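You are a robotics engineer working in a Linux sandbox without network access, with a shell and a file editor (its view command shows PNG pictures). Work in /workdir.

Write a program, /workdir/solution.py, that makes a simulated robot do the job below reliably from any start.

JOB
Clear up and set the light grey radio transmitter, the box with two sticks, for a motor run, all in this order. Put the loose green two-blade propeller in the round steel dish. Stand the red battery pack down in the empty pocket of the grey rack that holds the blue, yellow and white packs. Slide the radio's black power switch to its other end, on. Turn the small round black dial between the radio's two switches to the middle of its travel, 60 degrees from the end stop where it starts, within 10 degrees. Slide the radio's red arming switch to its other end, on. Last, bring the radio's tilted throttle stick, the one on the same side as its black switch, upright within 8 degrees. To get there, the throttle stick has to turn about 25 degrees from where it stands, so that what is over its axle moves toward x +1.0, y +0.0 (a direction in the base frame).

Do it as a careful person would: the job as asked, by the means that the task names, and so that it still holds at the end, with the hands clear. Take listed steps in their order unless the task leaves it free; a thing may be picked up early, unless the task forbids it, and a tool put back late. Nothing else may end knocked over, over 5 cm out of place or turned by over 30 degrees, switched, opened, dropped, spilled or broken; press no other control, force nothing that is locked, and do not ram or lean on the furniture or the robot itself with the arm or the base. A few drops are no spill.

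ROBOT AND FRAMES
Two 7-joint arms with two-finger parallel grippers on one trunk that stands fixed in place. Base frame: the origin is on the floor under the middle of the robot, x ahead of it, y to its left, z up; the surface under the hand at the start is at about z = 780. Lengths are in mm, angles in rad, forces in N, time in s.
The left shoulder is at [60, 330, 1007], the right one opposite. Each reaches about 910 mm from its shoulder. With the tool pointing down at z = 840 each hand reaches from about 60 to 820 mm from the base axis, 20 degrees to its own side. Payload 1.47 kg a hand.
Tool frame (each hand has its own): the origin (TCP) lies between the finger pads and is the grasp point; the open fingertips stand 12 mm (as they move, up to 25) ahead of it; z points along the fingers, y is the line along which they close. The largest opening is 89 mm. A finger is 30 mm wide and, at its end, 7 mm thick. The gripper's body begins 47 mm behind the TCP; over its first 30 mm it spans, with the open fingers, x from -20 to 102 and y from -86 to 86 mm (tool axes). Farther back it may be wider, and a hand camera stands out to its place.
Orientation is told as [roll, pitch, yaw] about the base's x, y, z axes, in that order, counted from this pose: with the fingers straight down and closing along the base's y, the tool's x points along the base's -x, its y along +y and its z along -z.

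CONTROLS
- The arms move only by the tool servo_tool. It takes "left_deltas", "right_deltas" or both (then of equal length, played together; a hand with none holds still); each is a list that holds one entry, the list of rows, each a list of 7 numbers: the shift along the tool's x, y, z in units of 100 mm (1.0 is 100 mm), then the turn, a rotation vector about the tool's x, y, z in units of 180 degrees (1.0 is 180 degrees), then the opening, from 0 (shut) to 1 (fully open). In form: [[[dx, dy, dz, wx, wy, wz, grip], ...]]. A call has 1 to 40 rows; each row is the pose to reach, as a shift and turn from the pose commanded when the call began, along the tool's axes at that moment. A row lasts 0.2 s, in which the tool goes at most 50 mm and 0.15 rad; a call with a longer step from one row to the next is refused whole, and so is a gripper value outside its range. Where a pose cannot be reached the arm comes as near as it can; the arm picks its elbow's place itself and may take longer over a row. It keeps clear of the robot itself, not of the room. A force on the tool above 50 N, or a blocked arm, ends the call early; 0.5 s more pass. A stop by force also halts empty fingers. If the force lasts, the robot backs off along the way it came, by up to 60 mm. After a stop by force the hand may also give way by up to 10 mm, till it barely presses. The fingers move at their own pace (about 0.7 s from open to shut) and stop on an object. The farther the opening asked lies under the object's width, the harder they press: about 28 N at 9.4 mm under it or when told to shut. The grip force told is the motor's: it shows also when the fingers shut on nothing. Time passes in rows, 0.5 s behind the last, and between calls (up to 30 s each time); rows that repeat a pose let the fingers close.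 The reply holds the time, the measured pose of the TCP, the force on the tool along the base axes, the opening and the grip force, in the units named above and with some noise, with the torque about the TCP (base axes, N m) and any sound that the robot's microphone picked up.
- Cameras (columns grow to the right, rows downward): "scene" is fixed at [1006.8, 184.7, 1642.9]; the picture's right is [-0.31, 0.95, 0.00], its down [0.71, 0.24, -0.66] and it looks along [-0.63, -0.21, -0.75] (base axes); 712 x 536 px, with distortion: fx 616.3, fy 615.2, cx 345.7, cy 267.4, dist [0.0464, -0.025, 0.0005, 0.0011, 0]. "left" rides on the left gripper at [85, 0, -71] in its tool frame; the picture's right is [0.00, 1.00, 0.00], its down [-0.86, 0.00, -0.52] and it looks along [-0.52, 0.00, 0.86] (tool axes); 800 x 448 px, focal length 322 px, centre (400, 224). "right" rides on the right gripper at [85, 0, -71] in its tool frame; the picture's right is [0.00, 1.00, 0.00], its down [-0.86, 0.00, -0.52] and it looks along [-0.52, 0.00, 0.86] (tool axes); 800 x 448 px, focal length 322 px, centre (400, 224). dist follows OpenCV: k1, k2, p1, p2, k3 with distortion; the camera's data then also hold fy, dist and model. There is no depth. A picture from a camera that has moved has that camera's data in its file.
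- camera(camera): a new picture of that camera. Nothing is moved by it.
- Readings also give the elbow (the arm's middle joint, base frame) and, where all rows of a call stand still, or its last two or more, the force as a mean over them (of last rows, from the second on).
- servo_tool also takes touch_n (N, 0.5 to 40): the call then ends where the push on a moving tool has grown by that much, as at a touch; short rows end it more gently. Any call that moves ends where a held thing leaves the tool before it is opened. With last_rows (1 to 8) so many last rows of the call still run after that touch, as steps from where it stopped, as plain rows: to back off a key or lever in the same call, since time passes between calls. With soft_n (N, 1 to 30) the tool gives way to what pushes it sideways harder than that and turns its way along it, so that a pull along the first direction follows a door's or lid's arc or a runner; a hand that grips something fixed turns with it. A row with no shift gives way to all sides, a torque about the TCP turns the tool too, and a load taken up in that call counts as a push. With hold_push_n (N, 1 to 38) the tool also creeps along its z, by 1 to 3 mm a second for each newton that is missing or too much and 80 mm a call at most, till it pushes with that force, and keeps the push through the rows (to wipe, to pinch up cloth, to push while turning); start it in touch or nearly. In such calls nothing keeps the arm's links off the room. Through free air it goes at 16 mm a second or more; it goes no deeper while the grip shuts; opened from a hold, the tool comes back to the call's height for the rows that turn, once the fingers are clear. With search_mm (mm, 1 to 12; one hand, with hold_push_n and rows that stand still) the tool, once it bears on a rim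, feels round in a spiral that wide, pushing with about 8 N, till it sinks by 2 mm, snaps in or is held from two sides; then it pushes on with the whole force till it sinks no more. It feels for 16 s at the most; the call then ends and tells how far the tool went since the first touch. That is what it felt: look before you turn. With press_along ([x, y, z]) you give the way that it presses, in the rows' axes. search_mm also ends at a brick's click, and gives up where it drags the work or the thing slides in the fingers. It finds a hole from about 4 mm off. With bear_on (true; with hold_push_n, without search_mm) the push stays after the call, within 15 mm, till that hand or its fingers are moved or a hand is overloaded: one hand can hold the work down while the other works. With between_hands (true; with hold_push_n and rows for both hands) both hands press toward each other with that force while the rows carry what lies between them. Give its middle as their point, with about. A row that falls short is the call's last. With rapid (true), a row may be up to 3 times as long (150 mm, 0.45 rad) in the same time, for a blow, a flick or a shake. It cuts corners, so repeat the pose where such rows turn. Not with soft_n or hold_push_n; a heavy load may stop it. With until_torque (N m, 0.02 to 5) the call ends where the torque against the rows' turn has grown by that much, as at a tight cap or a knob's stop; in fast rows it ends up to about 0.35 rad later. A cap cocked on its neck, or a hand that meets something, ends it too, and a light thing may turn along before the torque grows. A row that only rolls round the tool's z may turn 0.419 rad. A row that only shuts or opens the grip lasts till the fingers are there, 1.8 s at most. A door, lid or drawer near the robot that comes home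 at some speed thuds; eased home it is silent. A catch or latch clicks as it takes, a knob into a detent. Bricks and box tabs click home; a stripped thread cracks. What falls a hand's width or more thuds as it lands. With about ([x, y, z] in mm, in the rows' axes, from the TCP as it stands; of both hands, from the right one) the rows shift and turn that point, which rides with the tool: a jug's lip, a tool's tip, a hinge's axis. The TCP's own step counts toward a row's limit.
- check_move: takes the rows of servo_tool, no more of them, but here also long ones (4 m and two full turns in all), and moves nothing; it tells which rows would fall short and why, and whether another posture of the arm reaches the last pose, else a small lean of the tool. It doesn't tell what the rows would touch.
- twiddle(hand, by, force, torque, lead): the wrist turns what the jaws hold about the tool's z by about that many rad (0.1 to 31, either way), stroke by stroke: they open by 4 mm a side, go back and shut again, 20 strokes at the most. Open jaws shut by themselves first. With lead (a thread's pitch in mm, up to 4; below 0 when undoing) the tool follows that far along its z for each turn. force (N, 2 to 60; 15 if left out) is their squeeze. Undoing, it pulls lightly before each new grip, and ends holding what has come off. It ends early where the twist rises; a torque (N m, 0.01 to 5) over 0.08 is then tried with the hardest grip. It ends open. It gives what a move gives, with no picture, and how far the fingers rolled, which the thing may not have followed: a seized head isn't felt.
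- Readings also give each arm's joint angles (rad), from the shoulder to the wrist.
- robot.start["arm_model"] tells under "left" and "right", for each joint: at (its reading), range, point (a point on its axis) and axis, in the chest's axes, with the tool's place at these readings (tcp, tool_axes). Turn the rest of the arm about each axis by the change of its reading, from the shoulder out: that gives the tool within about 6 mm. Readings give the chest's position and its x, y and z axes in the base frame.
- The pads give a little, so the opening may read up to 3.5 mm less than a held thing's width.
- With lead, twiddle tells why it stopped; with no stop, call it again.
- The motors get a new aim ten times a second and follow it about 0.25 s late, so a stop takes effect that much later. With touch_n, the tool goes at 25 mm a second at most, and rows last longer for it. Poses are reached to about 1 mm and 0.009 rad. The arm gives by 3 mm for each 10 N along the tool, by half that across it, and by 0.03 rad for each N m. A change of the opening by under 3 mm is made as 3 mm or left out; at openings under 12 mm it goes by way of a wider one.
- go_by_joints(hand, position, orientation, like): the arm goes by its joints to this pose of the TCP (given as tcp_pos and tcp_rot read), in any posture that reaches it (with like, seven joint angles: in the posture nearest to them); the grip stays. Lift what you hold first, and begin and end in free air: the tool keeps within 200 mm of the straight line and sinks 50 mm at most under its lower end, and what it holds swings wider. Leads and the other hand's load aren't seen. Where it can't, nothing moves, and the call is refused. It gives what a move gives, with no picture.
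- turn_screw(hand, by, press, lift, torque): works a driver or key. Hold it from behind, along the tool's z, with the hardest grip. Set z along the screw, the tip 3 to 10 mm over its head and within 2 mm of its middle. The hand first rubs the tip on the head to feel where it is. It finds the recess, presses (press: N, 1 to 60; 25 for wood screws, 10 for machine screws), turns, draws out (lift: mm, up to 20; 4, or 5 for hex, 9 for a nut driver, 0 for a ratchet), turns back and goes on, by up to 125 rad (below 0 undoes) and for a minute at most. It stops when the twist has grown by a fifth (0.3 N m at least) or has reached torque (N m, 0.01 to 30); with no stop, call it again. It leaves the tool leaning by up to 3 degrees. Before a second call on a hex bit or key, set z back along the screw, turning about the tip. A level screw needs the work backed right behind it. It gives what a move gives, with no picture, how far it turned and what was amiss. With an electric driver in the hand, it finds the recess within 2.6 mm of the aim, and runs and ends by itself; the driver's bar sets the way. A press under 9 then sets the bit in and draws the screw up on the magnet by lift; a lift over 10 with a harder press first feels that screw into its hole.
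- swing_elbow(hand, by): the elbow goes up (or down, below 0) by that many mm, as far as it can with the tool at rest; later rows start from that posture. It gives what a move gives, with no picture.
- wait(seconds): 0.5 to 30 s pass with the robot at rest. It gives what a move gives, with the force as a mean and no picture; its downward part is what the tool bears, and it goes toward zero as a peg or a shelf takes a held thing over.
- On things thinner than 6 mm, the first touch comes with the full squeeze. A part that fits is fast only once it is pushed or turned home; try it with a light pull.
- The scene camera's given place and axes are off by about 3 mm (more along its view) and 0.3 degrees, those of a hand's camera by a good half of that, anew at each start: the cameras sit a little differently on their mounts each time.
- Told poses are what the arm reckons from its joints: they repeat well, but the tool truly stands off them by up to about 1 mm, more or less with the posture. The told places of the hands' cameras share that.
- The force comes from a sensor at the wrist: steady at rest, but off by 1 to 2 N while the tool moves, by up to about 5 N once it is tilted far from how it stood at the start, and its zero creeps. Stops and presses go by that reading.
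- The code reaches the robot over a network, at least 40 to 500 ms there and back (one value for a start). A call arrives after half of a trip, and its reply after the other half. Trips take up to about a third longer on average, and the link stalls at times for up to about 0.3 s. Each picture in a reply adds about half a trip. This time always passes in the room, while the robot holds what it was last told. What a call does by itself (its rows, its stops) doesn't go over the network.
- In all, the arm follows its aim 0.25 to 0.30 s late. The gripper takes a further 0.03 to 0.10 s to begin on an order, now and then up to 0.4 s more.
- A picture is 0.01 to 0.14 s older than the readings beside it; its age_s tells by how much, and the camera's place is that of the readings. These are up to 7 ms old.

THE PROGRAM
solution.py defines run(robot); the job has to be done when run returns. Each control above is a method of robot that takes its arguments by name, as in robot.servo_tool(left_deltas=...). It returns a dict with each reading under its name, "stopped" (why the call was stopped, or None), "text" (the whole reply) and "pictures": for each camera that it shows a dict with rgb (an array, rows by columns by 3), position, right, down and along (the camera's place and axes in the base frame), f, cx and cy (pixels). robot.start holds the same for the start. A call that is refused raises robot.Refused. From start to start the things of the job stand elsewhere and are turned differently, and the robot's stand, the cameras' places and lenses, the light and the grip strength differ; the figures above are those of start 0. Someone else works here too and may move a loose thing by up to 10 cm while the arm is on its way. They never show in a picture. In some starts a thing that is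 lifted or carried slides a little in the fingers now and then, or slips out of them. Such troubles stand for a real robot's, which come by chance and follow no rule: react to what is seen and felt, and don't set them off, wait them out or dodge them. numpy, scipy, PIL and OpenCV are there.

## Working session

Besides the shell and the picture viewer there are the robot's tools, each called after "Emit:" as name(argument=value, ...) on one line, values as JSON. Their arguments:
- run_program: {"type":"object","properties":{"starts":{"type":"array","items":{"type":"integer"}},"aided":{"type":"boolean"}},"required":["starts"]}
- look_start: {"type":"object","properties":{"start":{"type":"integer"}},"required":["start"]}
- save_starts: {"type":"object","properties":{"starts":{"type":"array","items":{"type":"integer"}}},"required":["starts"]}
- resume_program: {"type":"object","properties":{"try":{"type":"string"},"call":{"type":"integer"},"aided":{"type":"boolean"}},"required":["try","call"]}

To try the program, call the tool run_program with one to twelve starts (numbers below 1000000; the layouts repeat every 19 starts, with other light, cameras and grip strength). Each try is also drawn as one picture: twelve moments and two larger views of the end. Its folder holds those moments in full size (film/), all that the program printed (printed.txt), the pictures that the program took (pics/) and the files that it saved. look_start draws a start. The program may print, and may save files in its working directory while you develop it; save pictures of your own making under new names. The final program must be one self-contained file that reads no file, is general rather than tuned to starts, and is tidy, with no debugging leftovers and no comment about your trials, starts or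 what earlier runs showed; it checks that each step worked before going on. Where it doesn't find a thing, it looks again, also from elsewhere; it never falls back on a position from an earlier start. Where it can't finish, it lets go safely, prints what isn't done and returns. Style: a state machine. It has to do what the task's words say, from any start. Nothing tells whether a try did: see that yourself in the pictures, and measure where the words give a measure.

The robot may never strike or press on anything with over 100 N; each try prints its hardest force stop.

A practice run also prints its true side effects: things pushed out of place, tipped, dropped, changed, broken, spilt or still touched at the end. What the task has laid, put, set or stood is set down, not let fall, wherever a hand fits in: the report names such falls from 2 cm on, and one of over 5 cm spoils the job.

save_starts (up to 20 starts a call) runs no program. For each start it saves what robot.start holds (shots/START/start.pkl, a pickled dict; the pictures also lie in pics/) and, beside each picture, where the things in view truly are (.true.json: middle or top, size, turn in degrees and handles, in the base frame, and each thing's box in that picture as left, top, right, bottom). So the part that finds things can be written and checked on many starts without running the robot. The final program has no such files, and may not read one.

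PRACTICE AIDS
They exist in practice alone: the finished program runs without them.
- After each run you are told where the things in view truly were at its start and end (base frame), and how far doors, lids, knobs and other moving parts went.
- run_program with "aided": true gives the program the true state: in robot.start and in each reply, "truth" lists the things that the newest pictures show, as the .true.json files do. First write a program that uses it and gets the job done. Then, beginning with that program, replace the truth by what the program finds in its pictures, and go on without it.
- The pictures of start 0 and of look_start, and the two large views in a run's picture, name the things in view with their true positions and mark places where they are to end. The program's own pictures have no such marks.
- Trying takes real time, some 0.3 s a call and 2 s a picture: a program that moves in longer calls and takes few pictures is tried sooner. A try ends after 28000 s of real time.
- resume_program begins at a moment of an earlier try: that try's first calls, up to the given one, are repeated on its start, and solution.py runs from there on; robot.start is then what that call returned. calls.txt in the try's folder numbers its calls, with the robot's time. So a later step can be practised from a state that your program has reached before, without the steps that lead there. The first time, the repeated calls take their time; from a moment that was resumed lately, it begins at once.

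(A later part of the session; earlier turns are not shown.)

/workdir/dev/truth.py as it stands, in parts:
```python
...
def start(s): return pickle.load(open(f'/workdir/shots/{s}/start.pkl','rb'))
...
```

View /workdir/dev/m_scene_0.jpg

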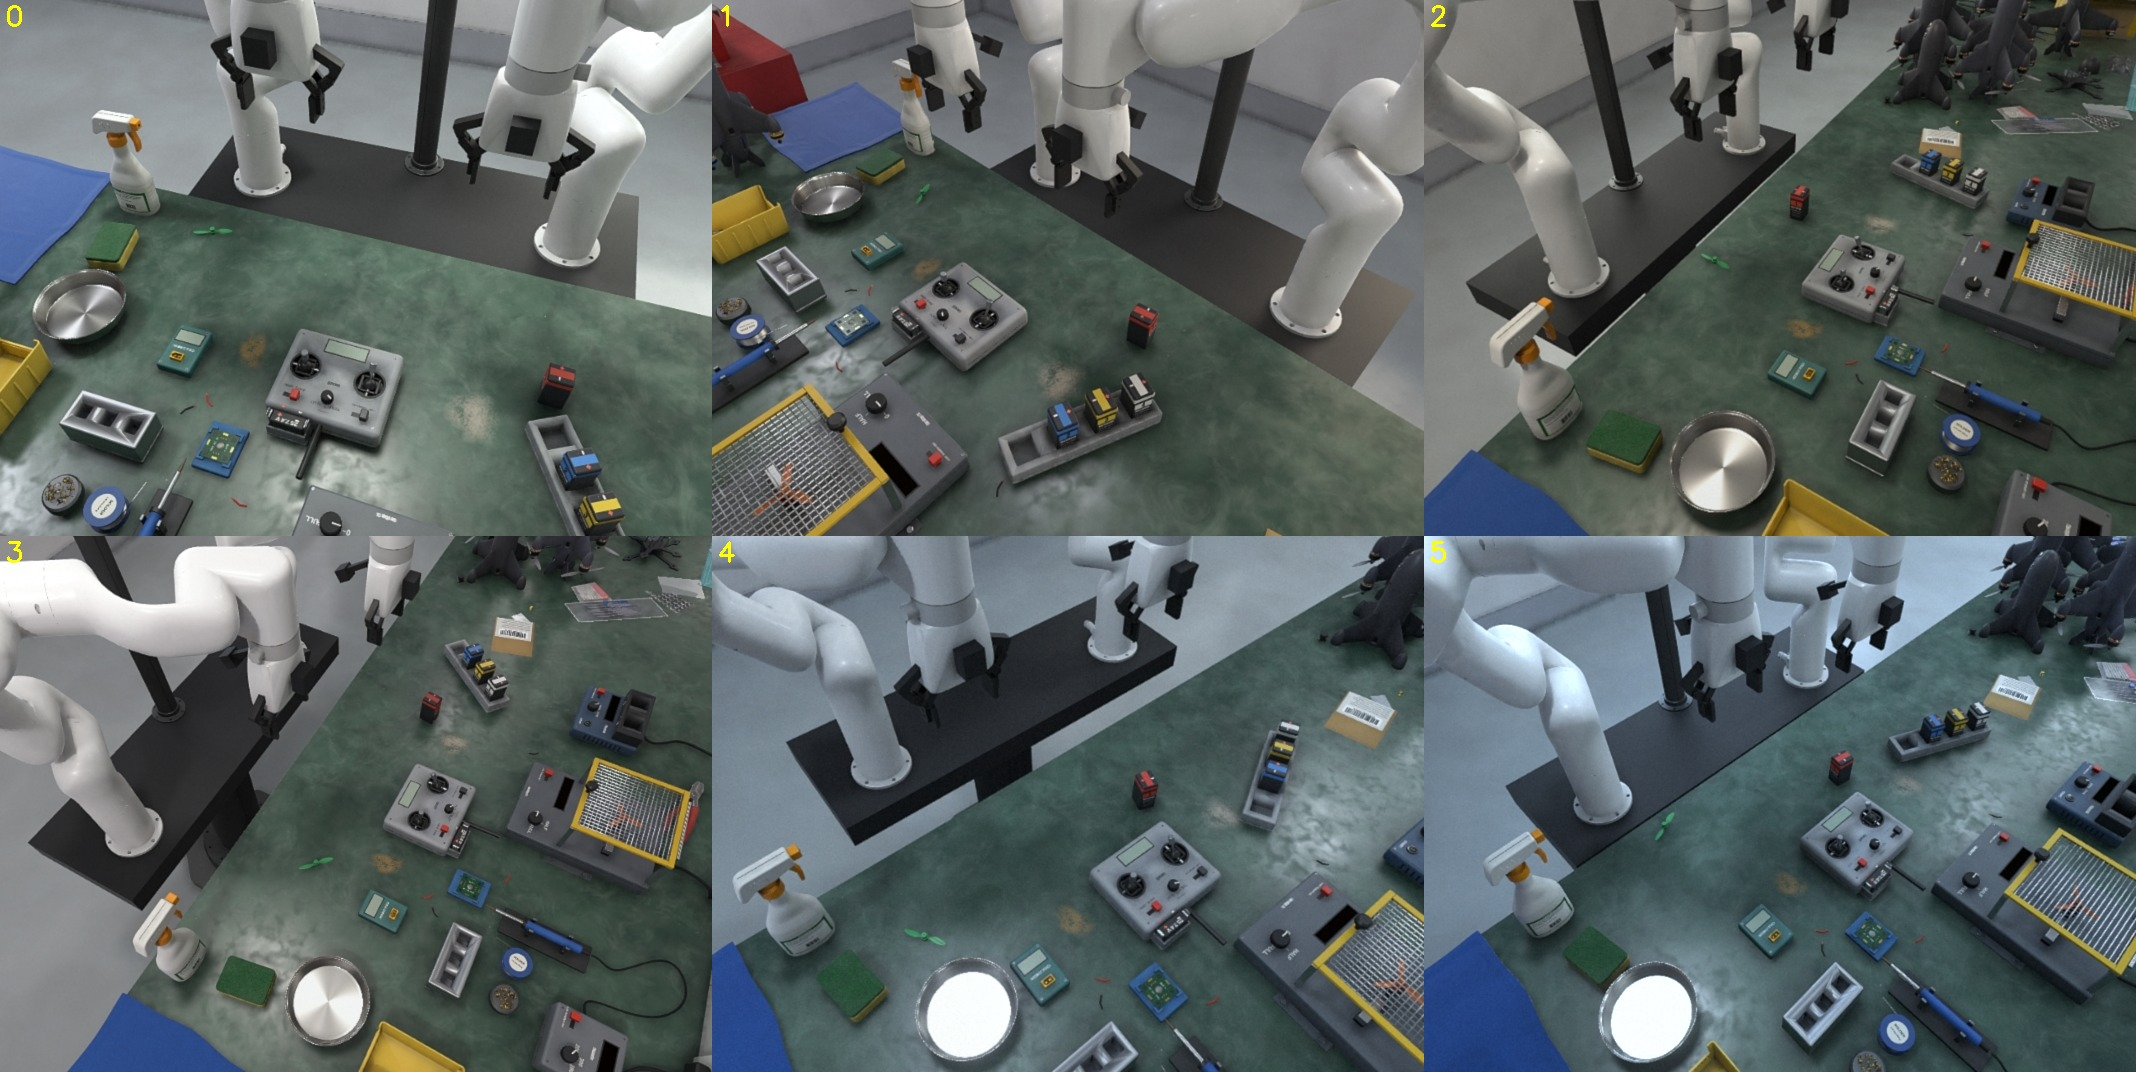

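View /workdir/dev/m_right_0.jpg

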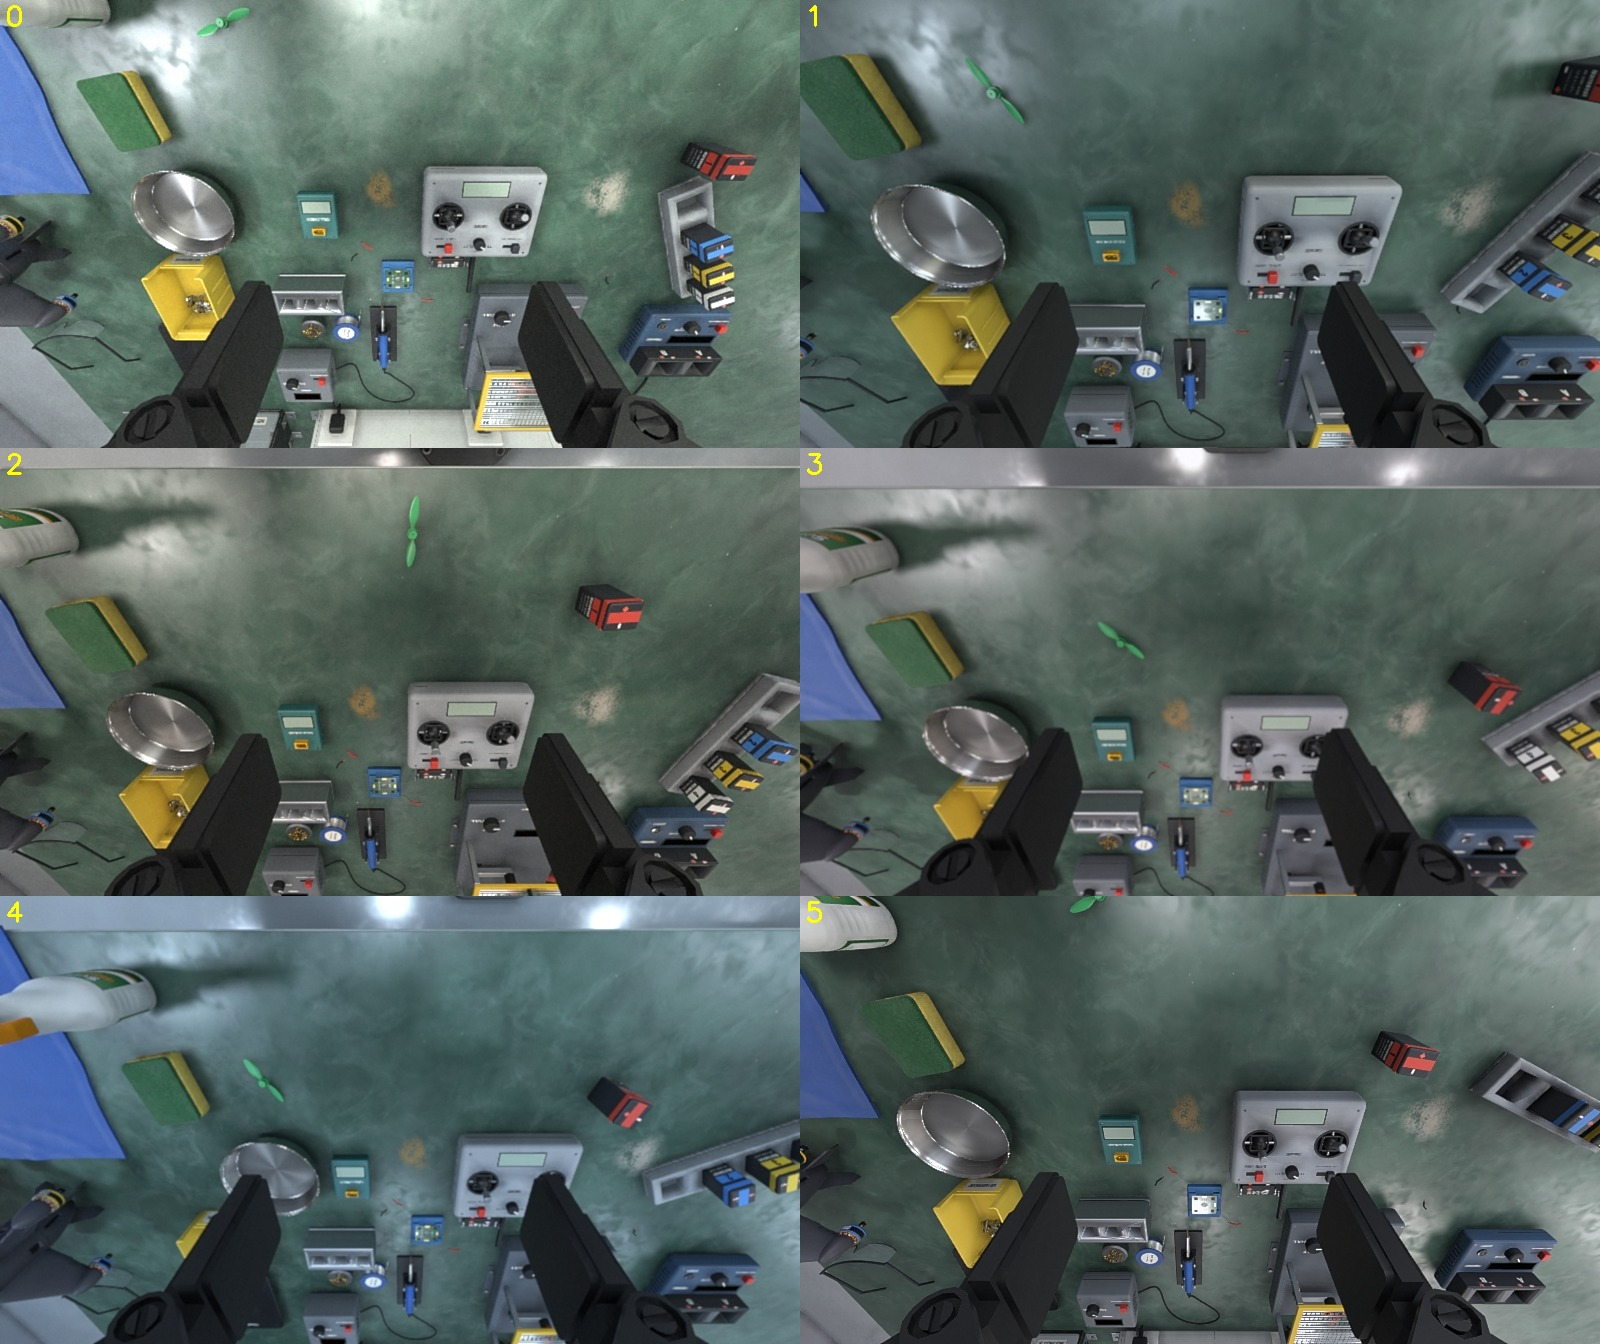

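View /workdir/dev/m_left_1.jpg

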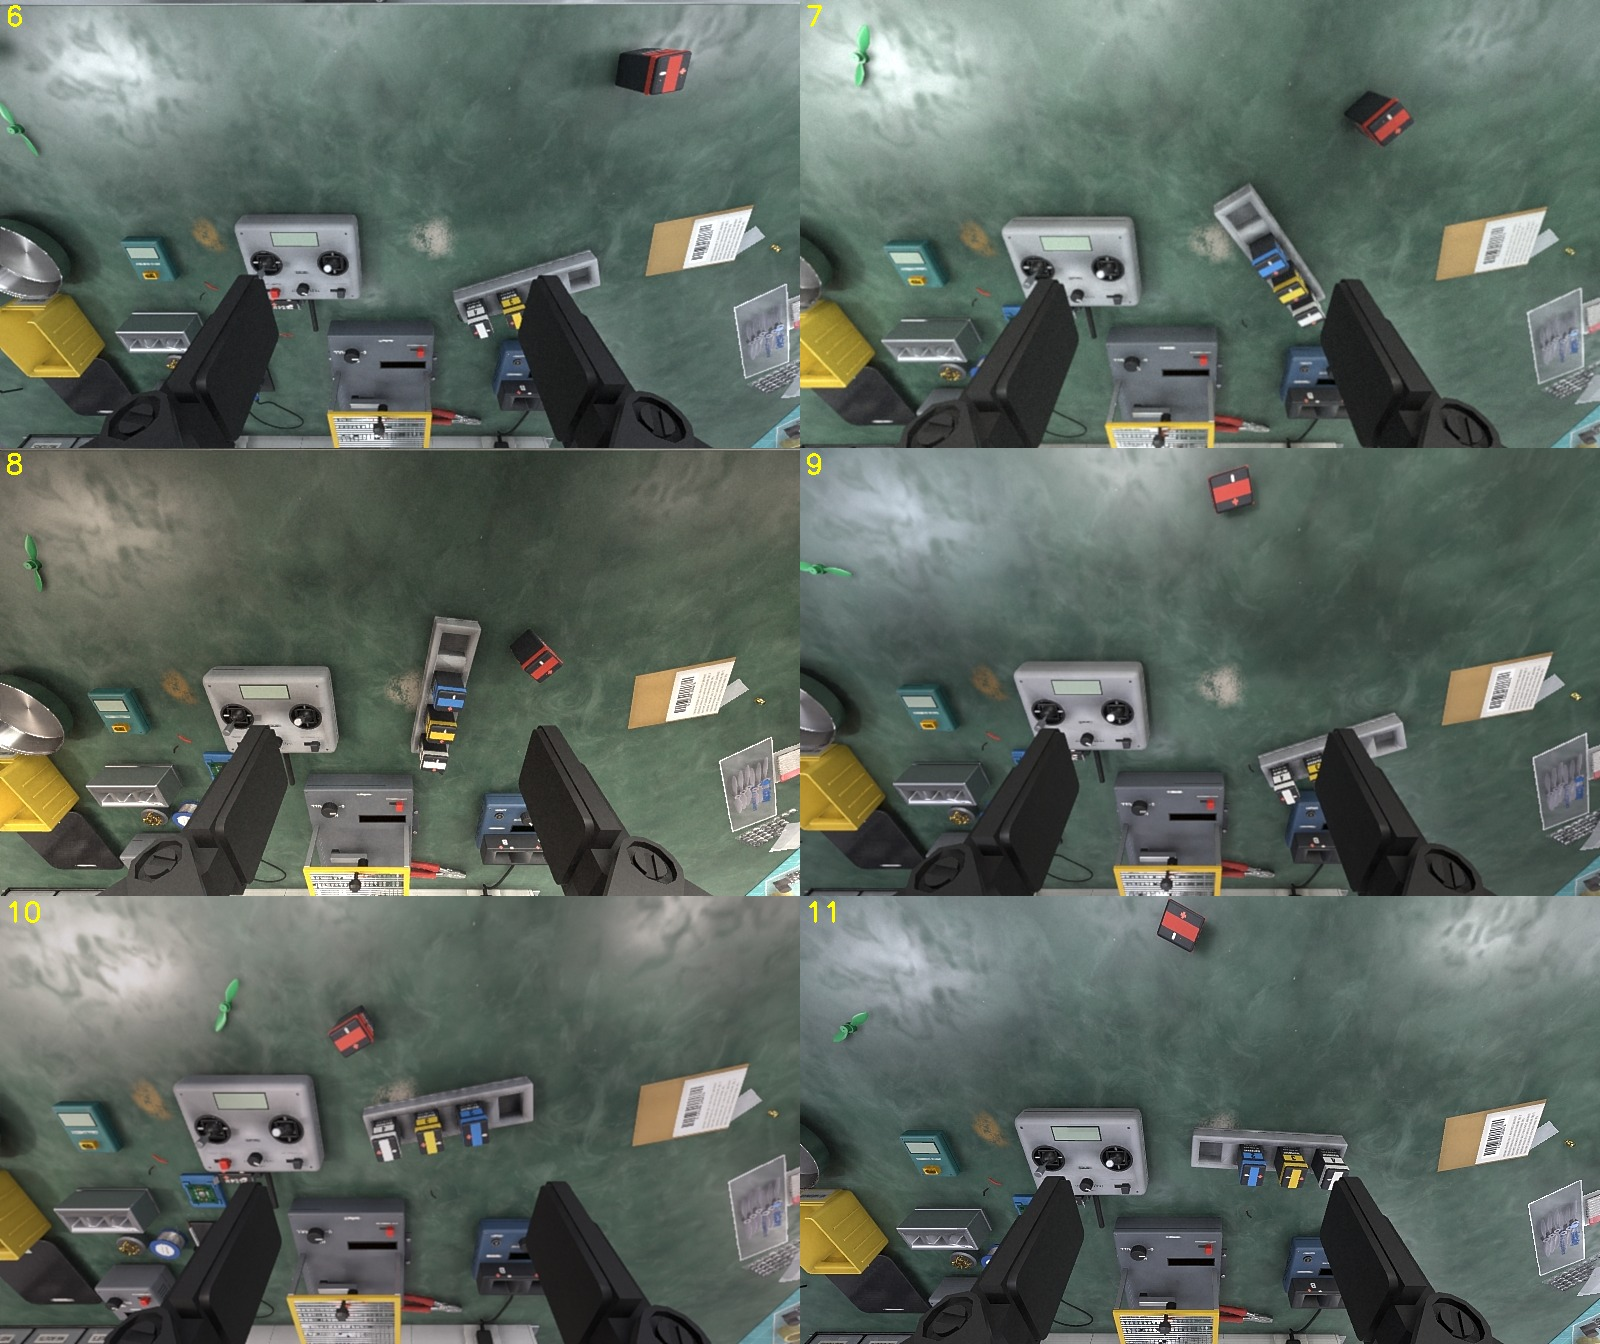

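```bash
cd /workdir; cat > dev/base.py <<'E'
import numpy as np, pickle, json, time
from scipy.spatial.transform import Rotation as Rot
R0=np.diag([-1.,1.,-1.])
def rmat(rpy): return Rot.from_euler('xyz',rpy).as_matrix()@R0
def down(yaw,pitch=0.): return Rot.from_euler('z',yaw).as_matrix()@Rot.from_euler('y',pitch).as_matrix()@R0
class Arm:
    def __init__(s,robot,side):
        s.robot=robot; s.side=side; s.r=robot.start; s.grip=s.r[side+'_grip_width']/89
        s.grip=min(1,s.grip)
    @property
    def p(s): return np.array(s.r[s.side+'_tcp_pos'])
    @property
    def R(s): return rmat(s.r[s.side+'_tcp_rot'])
    def rows(s,p,R,grip,step=40,turn=.13,hold=0):
        d=s.R.T@(np.array(p)-s.p); w=Rot.from_matrix(s.R.T@R).as_rotvec()
        n=max(1,int(np.ceil(max(np.linalg.norm(d)/step,np.linalg.norm(w)/turn))))
        rows=[[*(d*k/n/100),*(w*k/n/np.pi),grip] for k in range(1,n+1)]
        return [[float(x) for x in r] for r in rows+[rows[-1]]*hold]
    def go(s,p=None,R=None,grip=None,step=40,hold=0,**kw):
        if grip is not None: s.grip=grip
        rows=s.rows(s.p if p is None else p,s.R if R is None else R,s.grip,step,hold=hold)
        t=time.time()
        s.r=s.robot.servo_tool(**{s.side+'_deltas':[rows]},**kw)
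        print(s.side,'->',None if p is None else np.round(p,1),'at',s.p,s.r[s.side+'_tcp_rot'],'F',s.r[s.side+'_force'],'w',s.r[s.side+'_grip_width'],s.r[s.side+'_grasp_force'],'stop',s.r['stopped'],list(s.r['pictures']),'t',s.r['time_s'],round(time.time()-t,1))
        return s.r
def snap(robot,cam,name):
    r=robot.camera(camera=cam)
    pickle.dump(dict(r),open(name+'.pkl','wb'))
    return r
def find(robot,name):
    return [t for t in robot.start['truth'] if t['name']==name]
E
cat dev/base.py > solution.py; cat >> solution.py <<'E'
def run(robot):
    print(robot.start['truth'])
    L=Arm(robot,'left'); R=Arm(robot,'right')
    dial=np.array(find(robot,'model dial')[0]['centre'])
    pack=[np.array(t['centre']) for t in find(robot,'flight pack') if t['centre'][2]<819][0]
    pk=find(robot,'first rack pocket')[0]; pocket=np.array(pk['top'])
    prop=np.array(find(robot,'two-blade test propeller')[0]['centre']); dish=np.array(find(robot,'dish')[0]['top'])
    R.go(prop+[0,0,150],down(0),1,hold=1); print(R.r['text']); snap(robot,'right','prop1')
    R.go(prop+[0,0,70],down(0),1,hold=1); snap(robot,'right','prop2')
    R.go(prop+[0,0,150],down(0),1,hold=1)
    R.go(dish+[0,0,150],down(0),1,hold=1); snap(robot,'right','dish1')
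    R.go([400,-350,1050],down(0),1)
    L.go(pack+[0,0,120],down(0),1,hold=1); snap(robot,'left','pack1')
    L.go(pocket+[0,0,130],down(np.radians(pk['yaw'])),1,hold=1); snap(robot,'left','pocket1')
    L.go(pocket+[0,0,200],down(0),1,hold=1); snap(robot,'left','pocket2')
    L.go(dial+[-20,0,130],down(0),1,hold=1); snap(robot,'left','radio1')
    L.go(dial+[0,0,65],down(0),1,hold=1); snap(robot,'left','radio2')
    L.go(dial+[0,60,65],down(0),1,hold=1); snap(robot,'left','radio3')
    L.go(dial+[0,-48,65],down(0),1,hold=1); snap(robot,'left','radio4')
    L.go(dial+[40,0,70],down(0,0.5),1,hold=1); snap(robot,'left','radio5')
    L.go(dial+[-30,30,70],down(-np.pi/2),1,hold=1); snap(robot,'left','radio6')
    L.go(dial+[-30,30,170],down(0),0,hold=1); r=snap(robot,'left','shut'); print(r['text']); print(r.keys())
    snap(robot,'scene','scene')
E
```

```text
(no output)
```

Emit:
run_program(starts=[0], aided=true)

```text
start 0: the program ran to its end; ended at 30 s after 29 calls; force stops 0; side effects: none; picture: runs/002_start0/film.png
truly, at the start (base frame, mm): two-blade test propeller middle [280.0, -336.0, 786.0], turned -67.0 degrees; dish top [535.0, -450.0, 794.0], turned -90.0 degrees; flight pack middle [445.0, 331.0, 816.0], turned 179.0 degrees; first rack pocket top [522.0, 340.0, 786.0], turned 29.0 degrees; radio power switch middle [590.0, 70.0, 828.0], slid to 0.0 (shut 0.0, open 12.0); model dial middle [580.0, 10.0, 830.0], turned to -60.0 degrees (shut -60.0, open 60.0); arming switch middle [590.0, -38.0, 828.0], slid to 0.0 (shut 0.0, open 12.0); throttle stick middle [521.0, 62.0, 846.0], turned to -25.0 degrees (shut -25.0, open 25.0); yaw gimbal middle [534.0, 62.0, 818.0], turned to 0.0 degrees (shut -25.0, open 25.0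); roll stick middle [534.0, -42.0, 849.0], turned to 0.0 degrees (shut -25.0, open 25.0); pitch gimbal middle [534.0, -42.0, 818.0], turned to -0.0 degrees (shut -25.0, open 25.0); flight pack middle [575.0, 369.0, 822.0], turned 29.0 degrees; radio transmitter middle [583.0, 10.0, 804.0], turned -90.0 degrees; alcohol spray bottle trigger middle [260.0, -469.0, 960.0], turned to -0.0 degrees (shut 0.0, open 20.0); cell checker middle [550.0, -250.0, 794.0], turned -90.0 degrees
truly, at the end (base frame, mm): two-blade test propeller middle [280.0, -336.0, 786.0], turned -67.0 degrees; dish top [535.0, -450.0, 794.0], turned -90.0 degrees; flight pack middle [445.0, 331.0, 816.0], turned 179.0 degrees; first rack pocket top [522.0, 340.0, 786.0], turned 29.0 degrees; radio power switch middle [590.0, 70.0, 828.0], slid to 0.0 (shut 0.0, open 12.0); model dial middle [580.0, 10.0, 830.0], turned to -60.0 degrees (shut -60.0, open 60.0); arming switch middle [590.0, -38.0, 828.0], slid to 0.0 (shut 0.0, open 12.0); throttle stick middle [521.0, 62.0, 846.0], turned to -25.0 degrees (shut -25.0, open 25.0); roll stick middle [534.0, -42.0, 849.0], turned to 0.0 degrees (shut -25.0, open 25.0); yaw gimbal middle [534.0, 62.0, 818.0], turned to 0.0 degrees (shut -25.0, open 25.0); pitch gimbal middle [534.0, -42.0, 818.0], turned to -0.0 degrees (shut -25.0, open 25.0); radio transmitter middle [583.0, 10.0, 804.0], turned -90.0 degrees; alcohol spray bottle trigger middle [260.0, -469.0, 960.0], turned to -0.0 degrees (shut 0.0, open 20.0); radio battery middle [626.0, -35.0, 803.0], turned -90.0 degrees; stand throttle dial middle [750.0, 75.0, 828.0], turned to -90.0 degrees (shut -90.0, open 90.0); alcohol spray bottle middle [260.0, -500.0, 892.0], turned -90.0 degrees
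truly, parts that move: radio power switch slides from 0 (shut) to 12 (open) mm: 0 at the start, 0 to 0 on the way, 0 at the end; model dial turns from -60 (shut) to 60 (open) degrees: -60 at the start, -60 to -60 on the way, -60 at the end; arming switch slides from 0 (shut) to 12 (open) mm: 0 at the start, 0 to 0 on the way, 0 at the end; throttle stick turns from -25 (shut) to 25 (open) degrees: -25 at the start, -25 to -25 on the way, -25 at the end; yaw gimbal turns from -25 (shut) to 25 (open) degrees: 0 at the start, 0 to 0 on the way, 0 at the end; roll stick turns from -25 (shut) to 25 (open) degrees: 0 at the start, 0 to 0 on the way, 0 at the end; pitch gimbal turns from -25 (shut) to 25 (open) degrees: -0 at the start, -0 to -0 on the way, -0 at the end; alcohol spray bottle trigger turns from 0 (shut) to 20 (open) degrees: -0 at the start, -0 to -0 on the way, -0 at the end
, 0.002]
left_force: [-0.1, 0.1, -0.1]
left_torque: [-0.01, -0.01, 0.0]
left_grip_width: 88.7
left_grasp_force: 0.0
left_joint angles: [0.934, -0.586, -0.328, 2.133, -0.18, 1.571, -2.482]
left_elbow: [2.1, 437.1, 1279.1]
right_tcp_pos: [279.6, -335.6, 936.0]
right_tcp_rot: [0.0, 0.0, 0.0]
right_force: [0.1, 0.0, -0.1]
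right_torque: [0.01, 0.02, 0.0]
right_grip_width: 88.7
right_grasp_force: 0.0
right_joint angles: [0.613, -1.082, -0.529, 2.817, -0.471, 1.367, -2.693]
right_elbow: [-119.2, -487.8, 1184.1]
right joints allow a turn about the tool's z of: [6.283, -1.222]
chest position: [-0.0, 0.2, 1006.9]
chest axes: [[1.0, -0.0001, 0.0], [0.0001, 1.0, 0.0], [0.0, 0.0, 1.0]]
right -> [ 280. -336.  856.] at [ 280.7 -336.   856. ] [0.0, 0.0, 0.0] F [0.0, 0.2, 0.1] w 88.7 0.0 stop None [] t 4.2 0.5
right -> [ 280. -336.  936.] at [ 279.5 -336.1  935.7] [0.0, -0.002, 0.0] F [0.0, 0.0, 0.0] w 88.7 0.0 stop None [] t 5.7 0.6
right -> [ 535. -450.  944.] at [ 535.6 -450.3  943.9] [0.0, 0.0, 0.0] F [0.1, 0.5, -0.1] w 88.7 0.1 stop None [] t 7.9 1.3
right -> [ 400 -350 1050] at [ 399.6 -350.4 1050.4] [-0.001, -0.005, 0.0] F [0.0, -0.3, 0.1] w 88.7 0.1 stop None [] t 9.7 0.8
left -> [445. 331. 936.] at [444.8 331.5 935.9] [0.002, 0.002, 0.002] F [-0.4, 0.0, 0.4] w 88.7 0.1 stop None [] t 11.9 0.9
left -> [522. 340. 916.] at [522.3 339.6 915.7] [0.0, 0.002, 0.502] F [-0.6, 0.4, 0.3] w 88.7 0.2 stop None [] t 13.6 0.7
left -> [522. 340. 986.] at [521.8 339.9 986.8] [-0.005, -0.003, 0.005] F [-0.5, -0.3, 0.2] w 88.7 0.0 stop None [] t 15.5 0.7
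left -> [560.  10. 960.] at [558.7   9.9 958.1] [0.003, 0.0, -0.002] F [0.0, -0.4, 0.1] w 88.7 0.0 stop None [] t 18.2 1.0
left -> [580.  10. 895.] at [580.7  10.1 894.7] [0.003, 0.002, -0.002] F [0.1, 0.1, 0.1] w 88.7 0.0 stop None [] t 19.5 0.5
left -> [580.  70. 895.] at [579.1  70.5 895.3] [-0.005, -0.003, 0.0] F [-0.3, 0.4, -0.1] w 88.7 0.0 stop None [] t 20.8 0.5
left -> [580. -38. 895.] at [580.2 -38.5 894.4] [0.004, -0.002, 0.002] F [0.0, 0.5, -0.3] w 88.7 0.0 stop None [] t 22.4 0.6
left -> [620.  10. 900.] at [603.3 -11.  898.4] [0.004, 0.293, 0.002] F [-0.5, -0.3, -0.2] w 88.7 0.0 stop None [] t 23.8 0.6
left -> [550.  40. 900.] at [568.1  26.5 899. ] [-0.054, 0.082, -1.089] F [0.5, 0.6, 0.1] w 88.7 0.0 stop None [] t 26.6 1.1
left -> [ 550.   40. 1000.] at [548.5  38.8 999.8] [-0.002, -0.004, -0.002] F [-0.3, 0.5, 0.0] w 0.0 22.4 stop None [] t 29.4 1.2
taken
dict_keys(['stopped', 'text', 'taken', 'truth', 'pictures'])
```

```bash
cd /workdir; ls -R runs/002_start0; cat runs/002_start0/calls.txt | cut -c1-200 | head -40; head -c 6000 runs/002_start0/printed.txt | tail -c 2500
```

```text
runs/002_start0:
calls.txt
dish1.pkl
film
film.png
pack1.pkl
pics
pocket1.pkl
pocket2.pkl
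printed.txt
prop1.pkl
prop2.pkl
radio1.pkl
radio2.pkl
radio3.pkl
radio4.pkl
radio5.pkl
radio6.pkl
scene.pkl
shut.pkl
solution.py

runs/002_start0/film:
00_0s.png
01_6s.png
02_6s.png
03_12s.png
04_18s.png
05_18s.png
06_24s.png
07_24s.png
08_29s.png
09_30s.png
10_30s.png
11_30s.png

runs/002_start0/pics:
000_left.json
000_left.png
000_right.json
000_right.png
000_scene.json
000_scene.png
002_right.json
002_right.png
004_right.json
004_right.png
008_right.json
008_right.png
012_left.json
012_left.png
014_left.json
014_left.png
016_left.json
016_left.png
019_left.json
019_left.png
021_left.json
021_left.png
023_left.json
023_left.png
025_left.json
025_left.png
028_left.json
028_left.png
030_left.json
030_left.png
033_left.json
033_left.png
034_scene.json
034_scene.png
1 2.6 s servo_tool
2 2.7 s camera
3 4.2 s servo_tool
4 4.2 s camera
5 5.7 s servo_tool
6 7.9 s servo_tool
7 8.0 s camera
8 9.7 s servo_tool
9 11.9 s servo_tool
10 11.9 s camera
11 13.6 s servo_tool
12 13.7 s camera
13 15.5 s servo_tool
14 15.5 s camera
15 18.2 s servo_tool
16 18.3 s camera
17 19.5 s servo_tool
18 19.6 s camera
19 20.8 s servo_tool
20 20.9 s camera
21 22.4 s servo_tool
22 22.4 s camera
23 23.8 s servo_tool
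24 23.9 s camera
25 26.6 s servo_tool
26 26.7 s camera
27 29.4 s servo_tool
28 29.4 s camera
29 29.5 s camera
, 0.002]
left_force: [-0.1, 0.1, -0.1]
left_torque: [-0.01, -0.01, 0.0]
left_grip_width: 88.7
left_grasp_force: 0.0
left_joint angles: [0.934, -0.586, -0.328, 2.133, -0.18, 1.571, -2.482]
left_elbow: [2.1, 437.1, 1279.1]
right_tcp_pos: [279.6, -335.6, 936.0]
right_tcp_rot: [0.0, 0.0, 0.0]
right_force: [0.1, 0.0, -0.1]
right_torque: [0.01, 0.02, 0.0]
right_grip_width: 88.7
right_grasp_force: 0.0
right_joint angles: [0.613, -1.082, -0.529, 2.817, -0.471, 1.367, -2.693]
right_elbow: [-119.2, -487.8, 1184.1]
right joints allow a turn about the tool's z of: [6.283, -1.222]
chest position: [-0.0, 0.2, 1006.9]
chest axes: [[1.0, -0.0001, 0.0], [0.0001, 1.0, 0.0], [0.0, 0.0, 1.0]]
right -> [ 280. -336.  856.] at [ 280.7 -336.   856. ] [0.0, 0.0, 0.0] F [0.0, 0.2, 0.1] w 88.7 0.0 stop None [] t 4.2 0.5
right -> [ 280. -336.  936.] at [ 279.5 -336.1  935.7] [0.0, -0.002, 0.0] F [0.0, 0.0, 0.0] w 88.7 0.0 stop None [] t 5.7 0.6
right -> [ 535. -450.  944.] at [ 535.6 -450.3  943.9] [0.0, 0.0, 0.0] F [0.1, 0.5, -0.1] w 88.7 0.1 stop None [] t 7.9 1.3
right -> [ 400 -350 1050] at [ 399.6 -350.4 1050.4] [-0.001, -0.005, 0.0] F [0.0, -0.3, 0.1] w 88.7 0.1 stop None [] t 9.7 0.8
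left -> [445. 331. 936.] at [444.8 331.5 935.9] [0.002, 0.002, 0.002] F [-0.4, 0.0, 0.4] w 88.7 0.1 stop None [] t 11.9 0.9
left -> [522. 340. 916.] at [522.3 339.6 915.7] [0.0, 0.002, 0.502] F [-0.6, 0.4, 0.3] w 88.7 0.2 stop None [] t 13.6 0.7
left -> [522. 340. 986.] at [521.8 339.9 986.8] [-0.005, -0.003, 0.005] F [-0.5, -0.3, 0.2] w 88.7 0.0 stop None [] t 15.5 0.7
left -> [560.  10. 960.] at [558.7   9.9 958.1] [0.003, 0.0, -0.002] F [0.0, -0.4, 0.1] w 88.7 0.0 stop None [] t 18.2 1.0
left -> [580.  10. 895.] at [580.7  10.1 894.7] [0.003, 0.002, -0.002] F [0.1, 0.1, 0.1] w 88.7 0.0 stop None [] t 19.5 0.5
left -> [580.  70. 895.] at [579.1  70.5 895.3] [-0.005, -0.003, 0.0] F [-0.3, 0.4, -0.1] w 88.7 0.0 stop None [] t 20.8 0.5
left -> [580. -38. 895.] at [580.2 -38.5 894.4] [0.004, -0.002, 0.002] F [0.0, 0.5, -0.3] w 88.7 0.0 stop None [] t 22.4 0.6
left -> [620.  10. 900.] at [603.3 -11.  898.4] [0.004, 0.293, 0.002] F [-0.5, -0.3, -0.2] w 88.7 0.0 stop None [] t 23.8 0.6
left -> [550.  40. 900.] at [568.1  26.5 899. ] [-0.054, 0.082, -1.089] F [0.5, 0.6, 0.1] w 88.7 0.0 stop None [] t 26.6 1.1
left -> [ 550.   40. 1000.] at [548.5  38.8 999.8] [-0.002, -0.004, -0.002] F [-0.3, 0.5, 0.0] w 0.0 22.4 stop None [] t 29.4 1.2
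taken
dict_keys(['stopped', 'text', 'taken', 'truth', 'pictures'])
```

```bash
cd /workdir; cat > dev/sheet.py <<'E'
import sys,cv2,numpy as np,pickle
out=sys.argv[1]; n=int(sys.argv[2]); ims=[]
for f in sys.argv[3:]:
    if f.endswith('.pkl'): im=list(pickle.load(open(f,'rb'))['pictures'].values())[0]['rgb'][...,::-1].copy()
    else: im=cv2.imread(f)
    if ims and im.shape!=ims[0].shape: im=cv2.resize(im,ims[0].shape[1::-1])
    cv2.putText(im,'/'.join(f.split('/')[-3:]).replace('/pics',''),(5,18),0,0.55,(0,255,255),1); ims.append(im)
while len(ims)%n: ims.append(np.zeros_like(ims[0]))
cv2.imwrite(out,np.vstack([np.hstack(ims[i:i+n]) for i in range(0,len(ims),n)]),[1,93])
E
cd runs/002_start0; python3 ../../dev/sheet.py ../../dev/a.jpg 2 prop1.pkl prop2.pkl dish1.pkl pack1.pkl pocket1.pkl pocket2.pkl;  python3 ../../dev/sheet.py ../../dev/b.jpg 2 radio1.pkl radio2.pkl radio3.pkl radio5.pkl radio6.pkl shut.pkl
```

```text
(no output)
```

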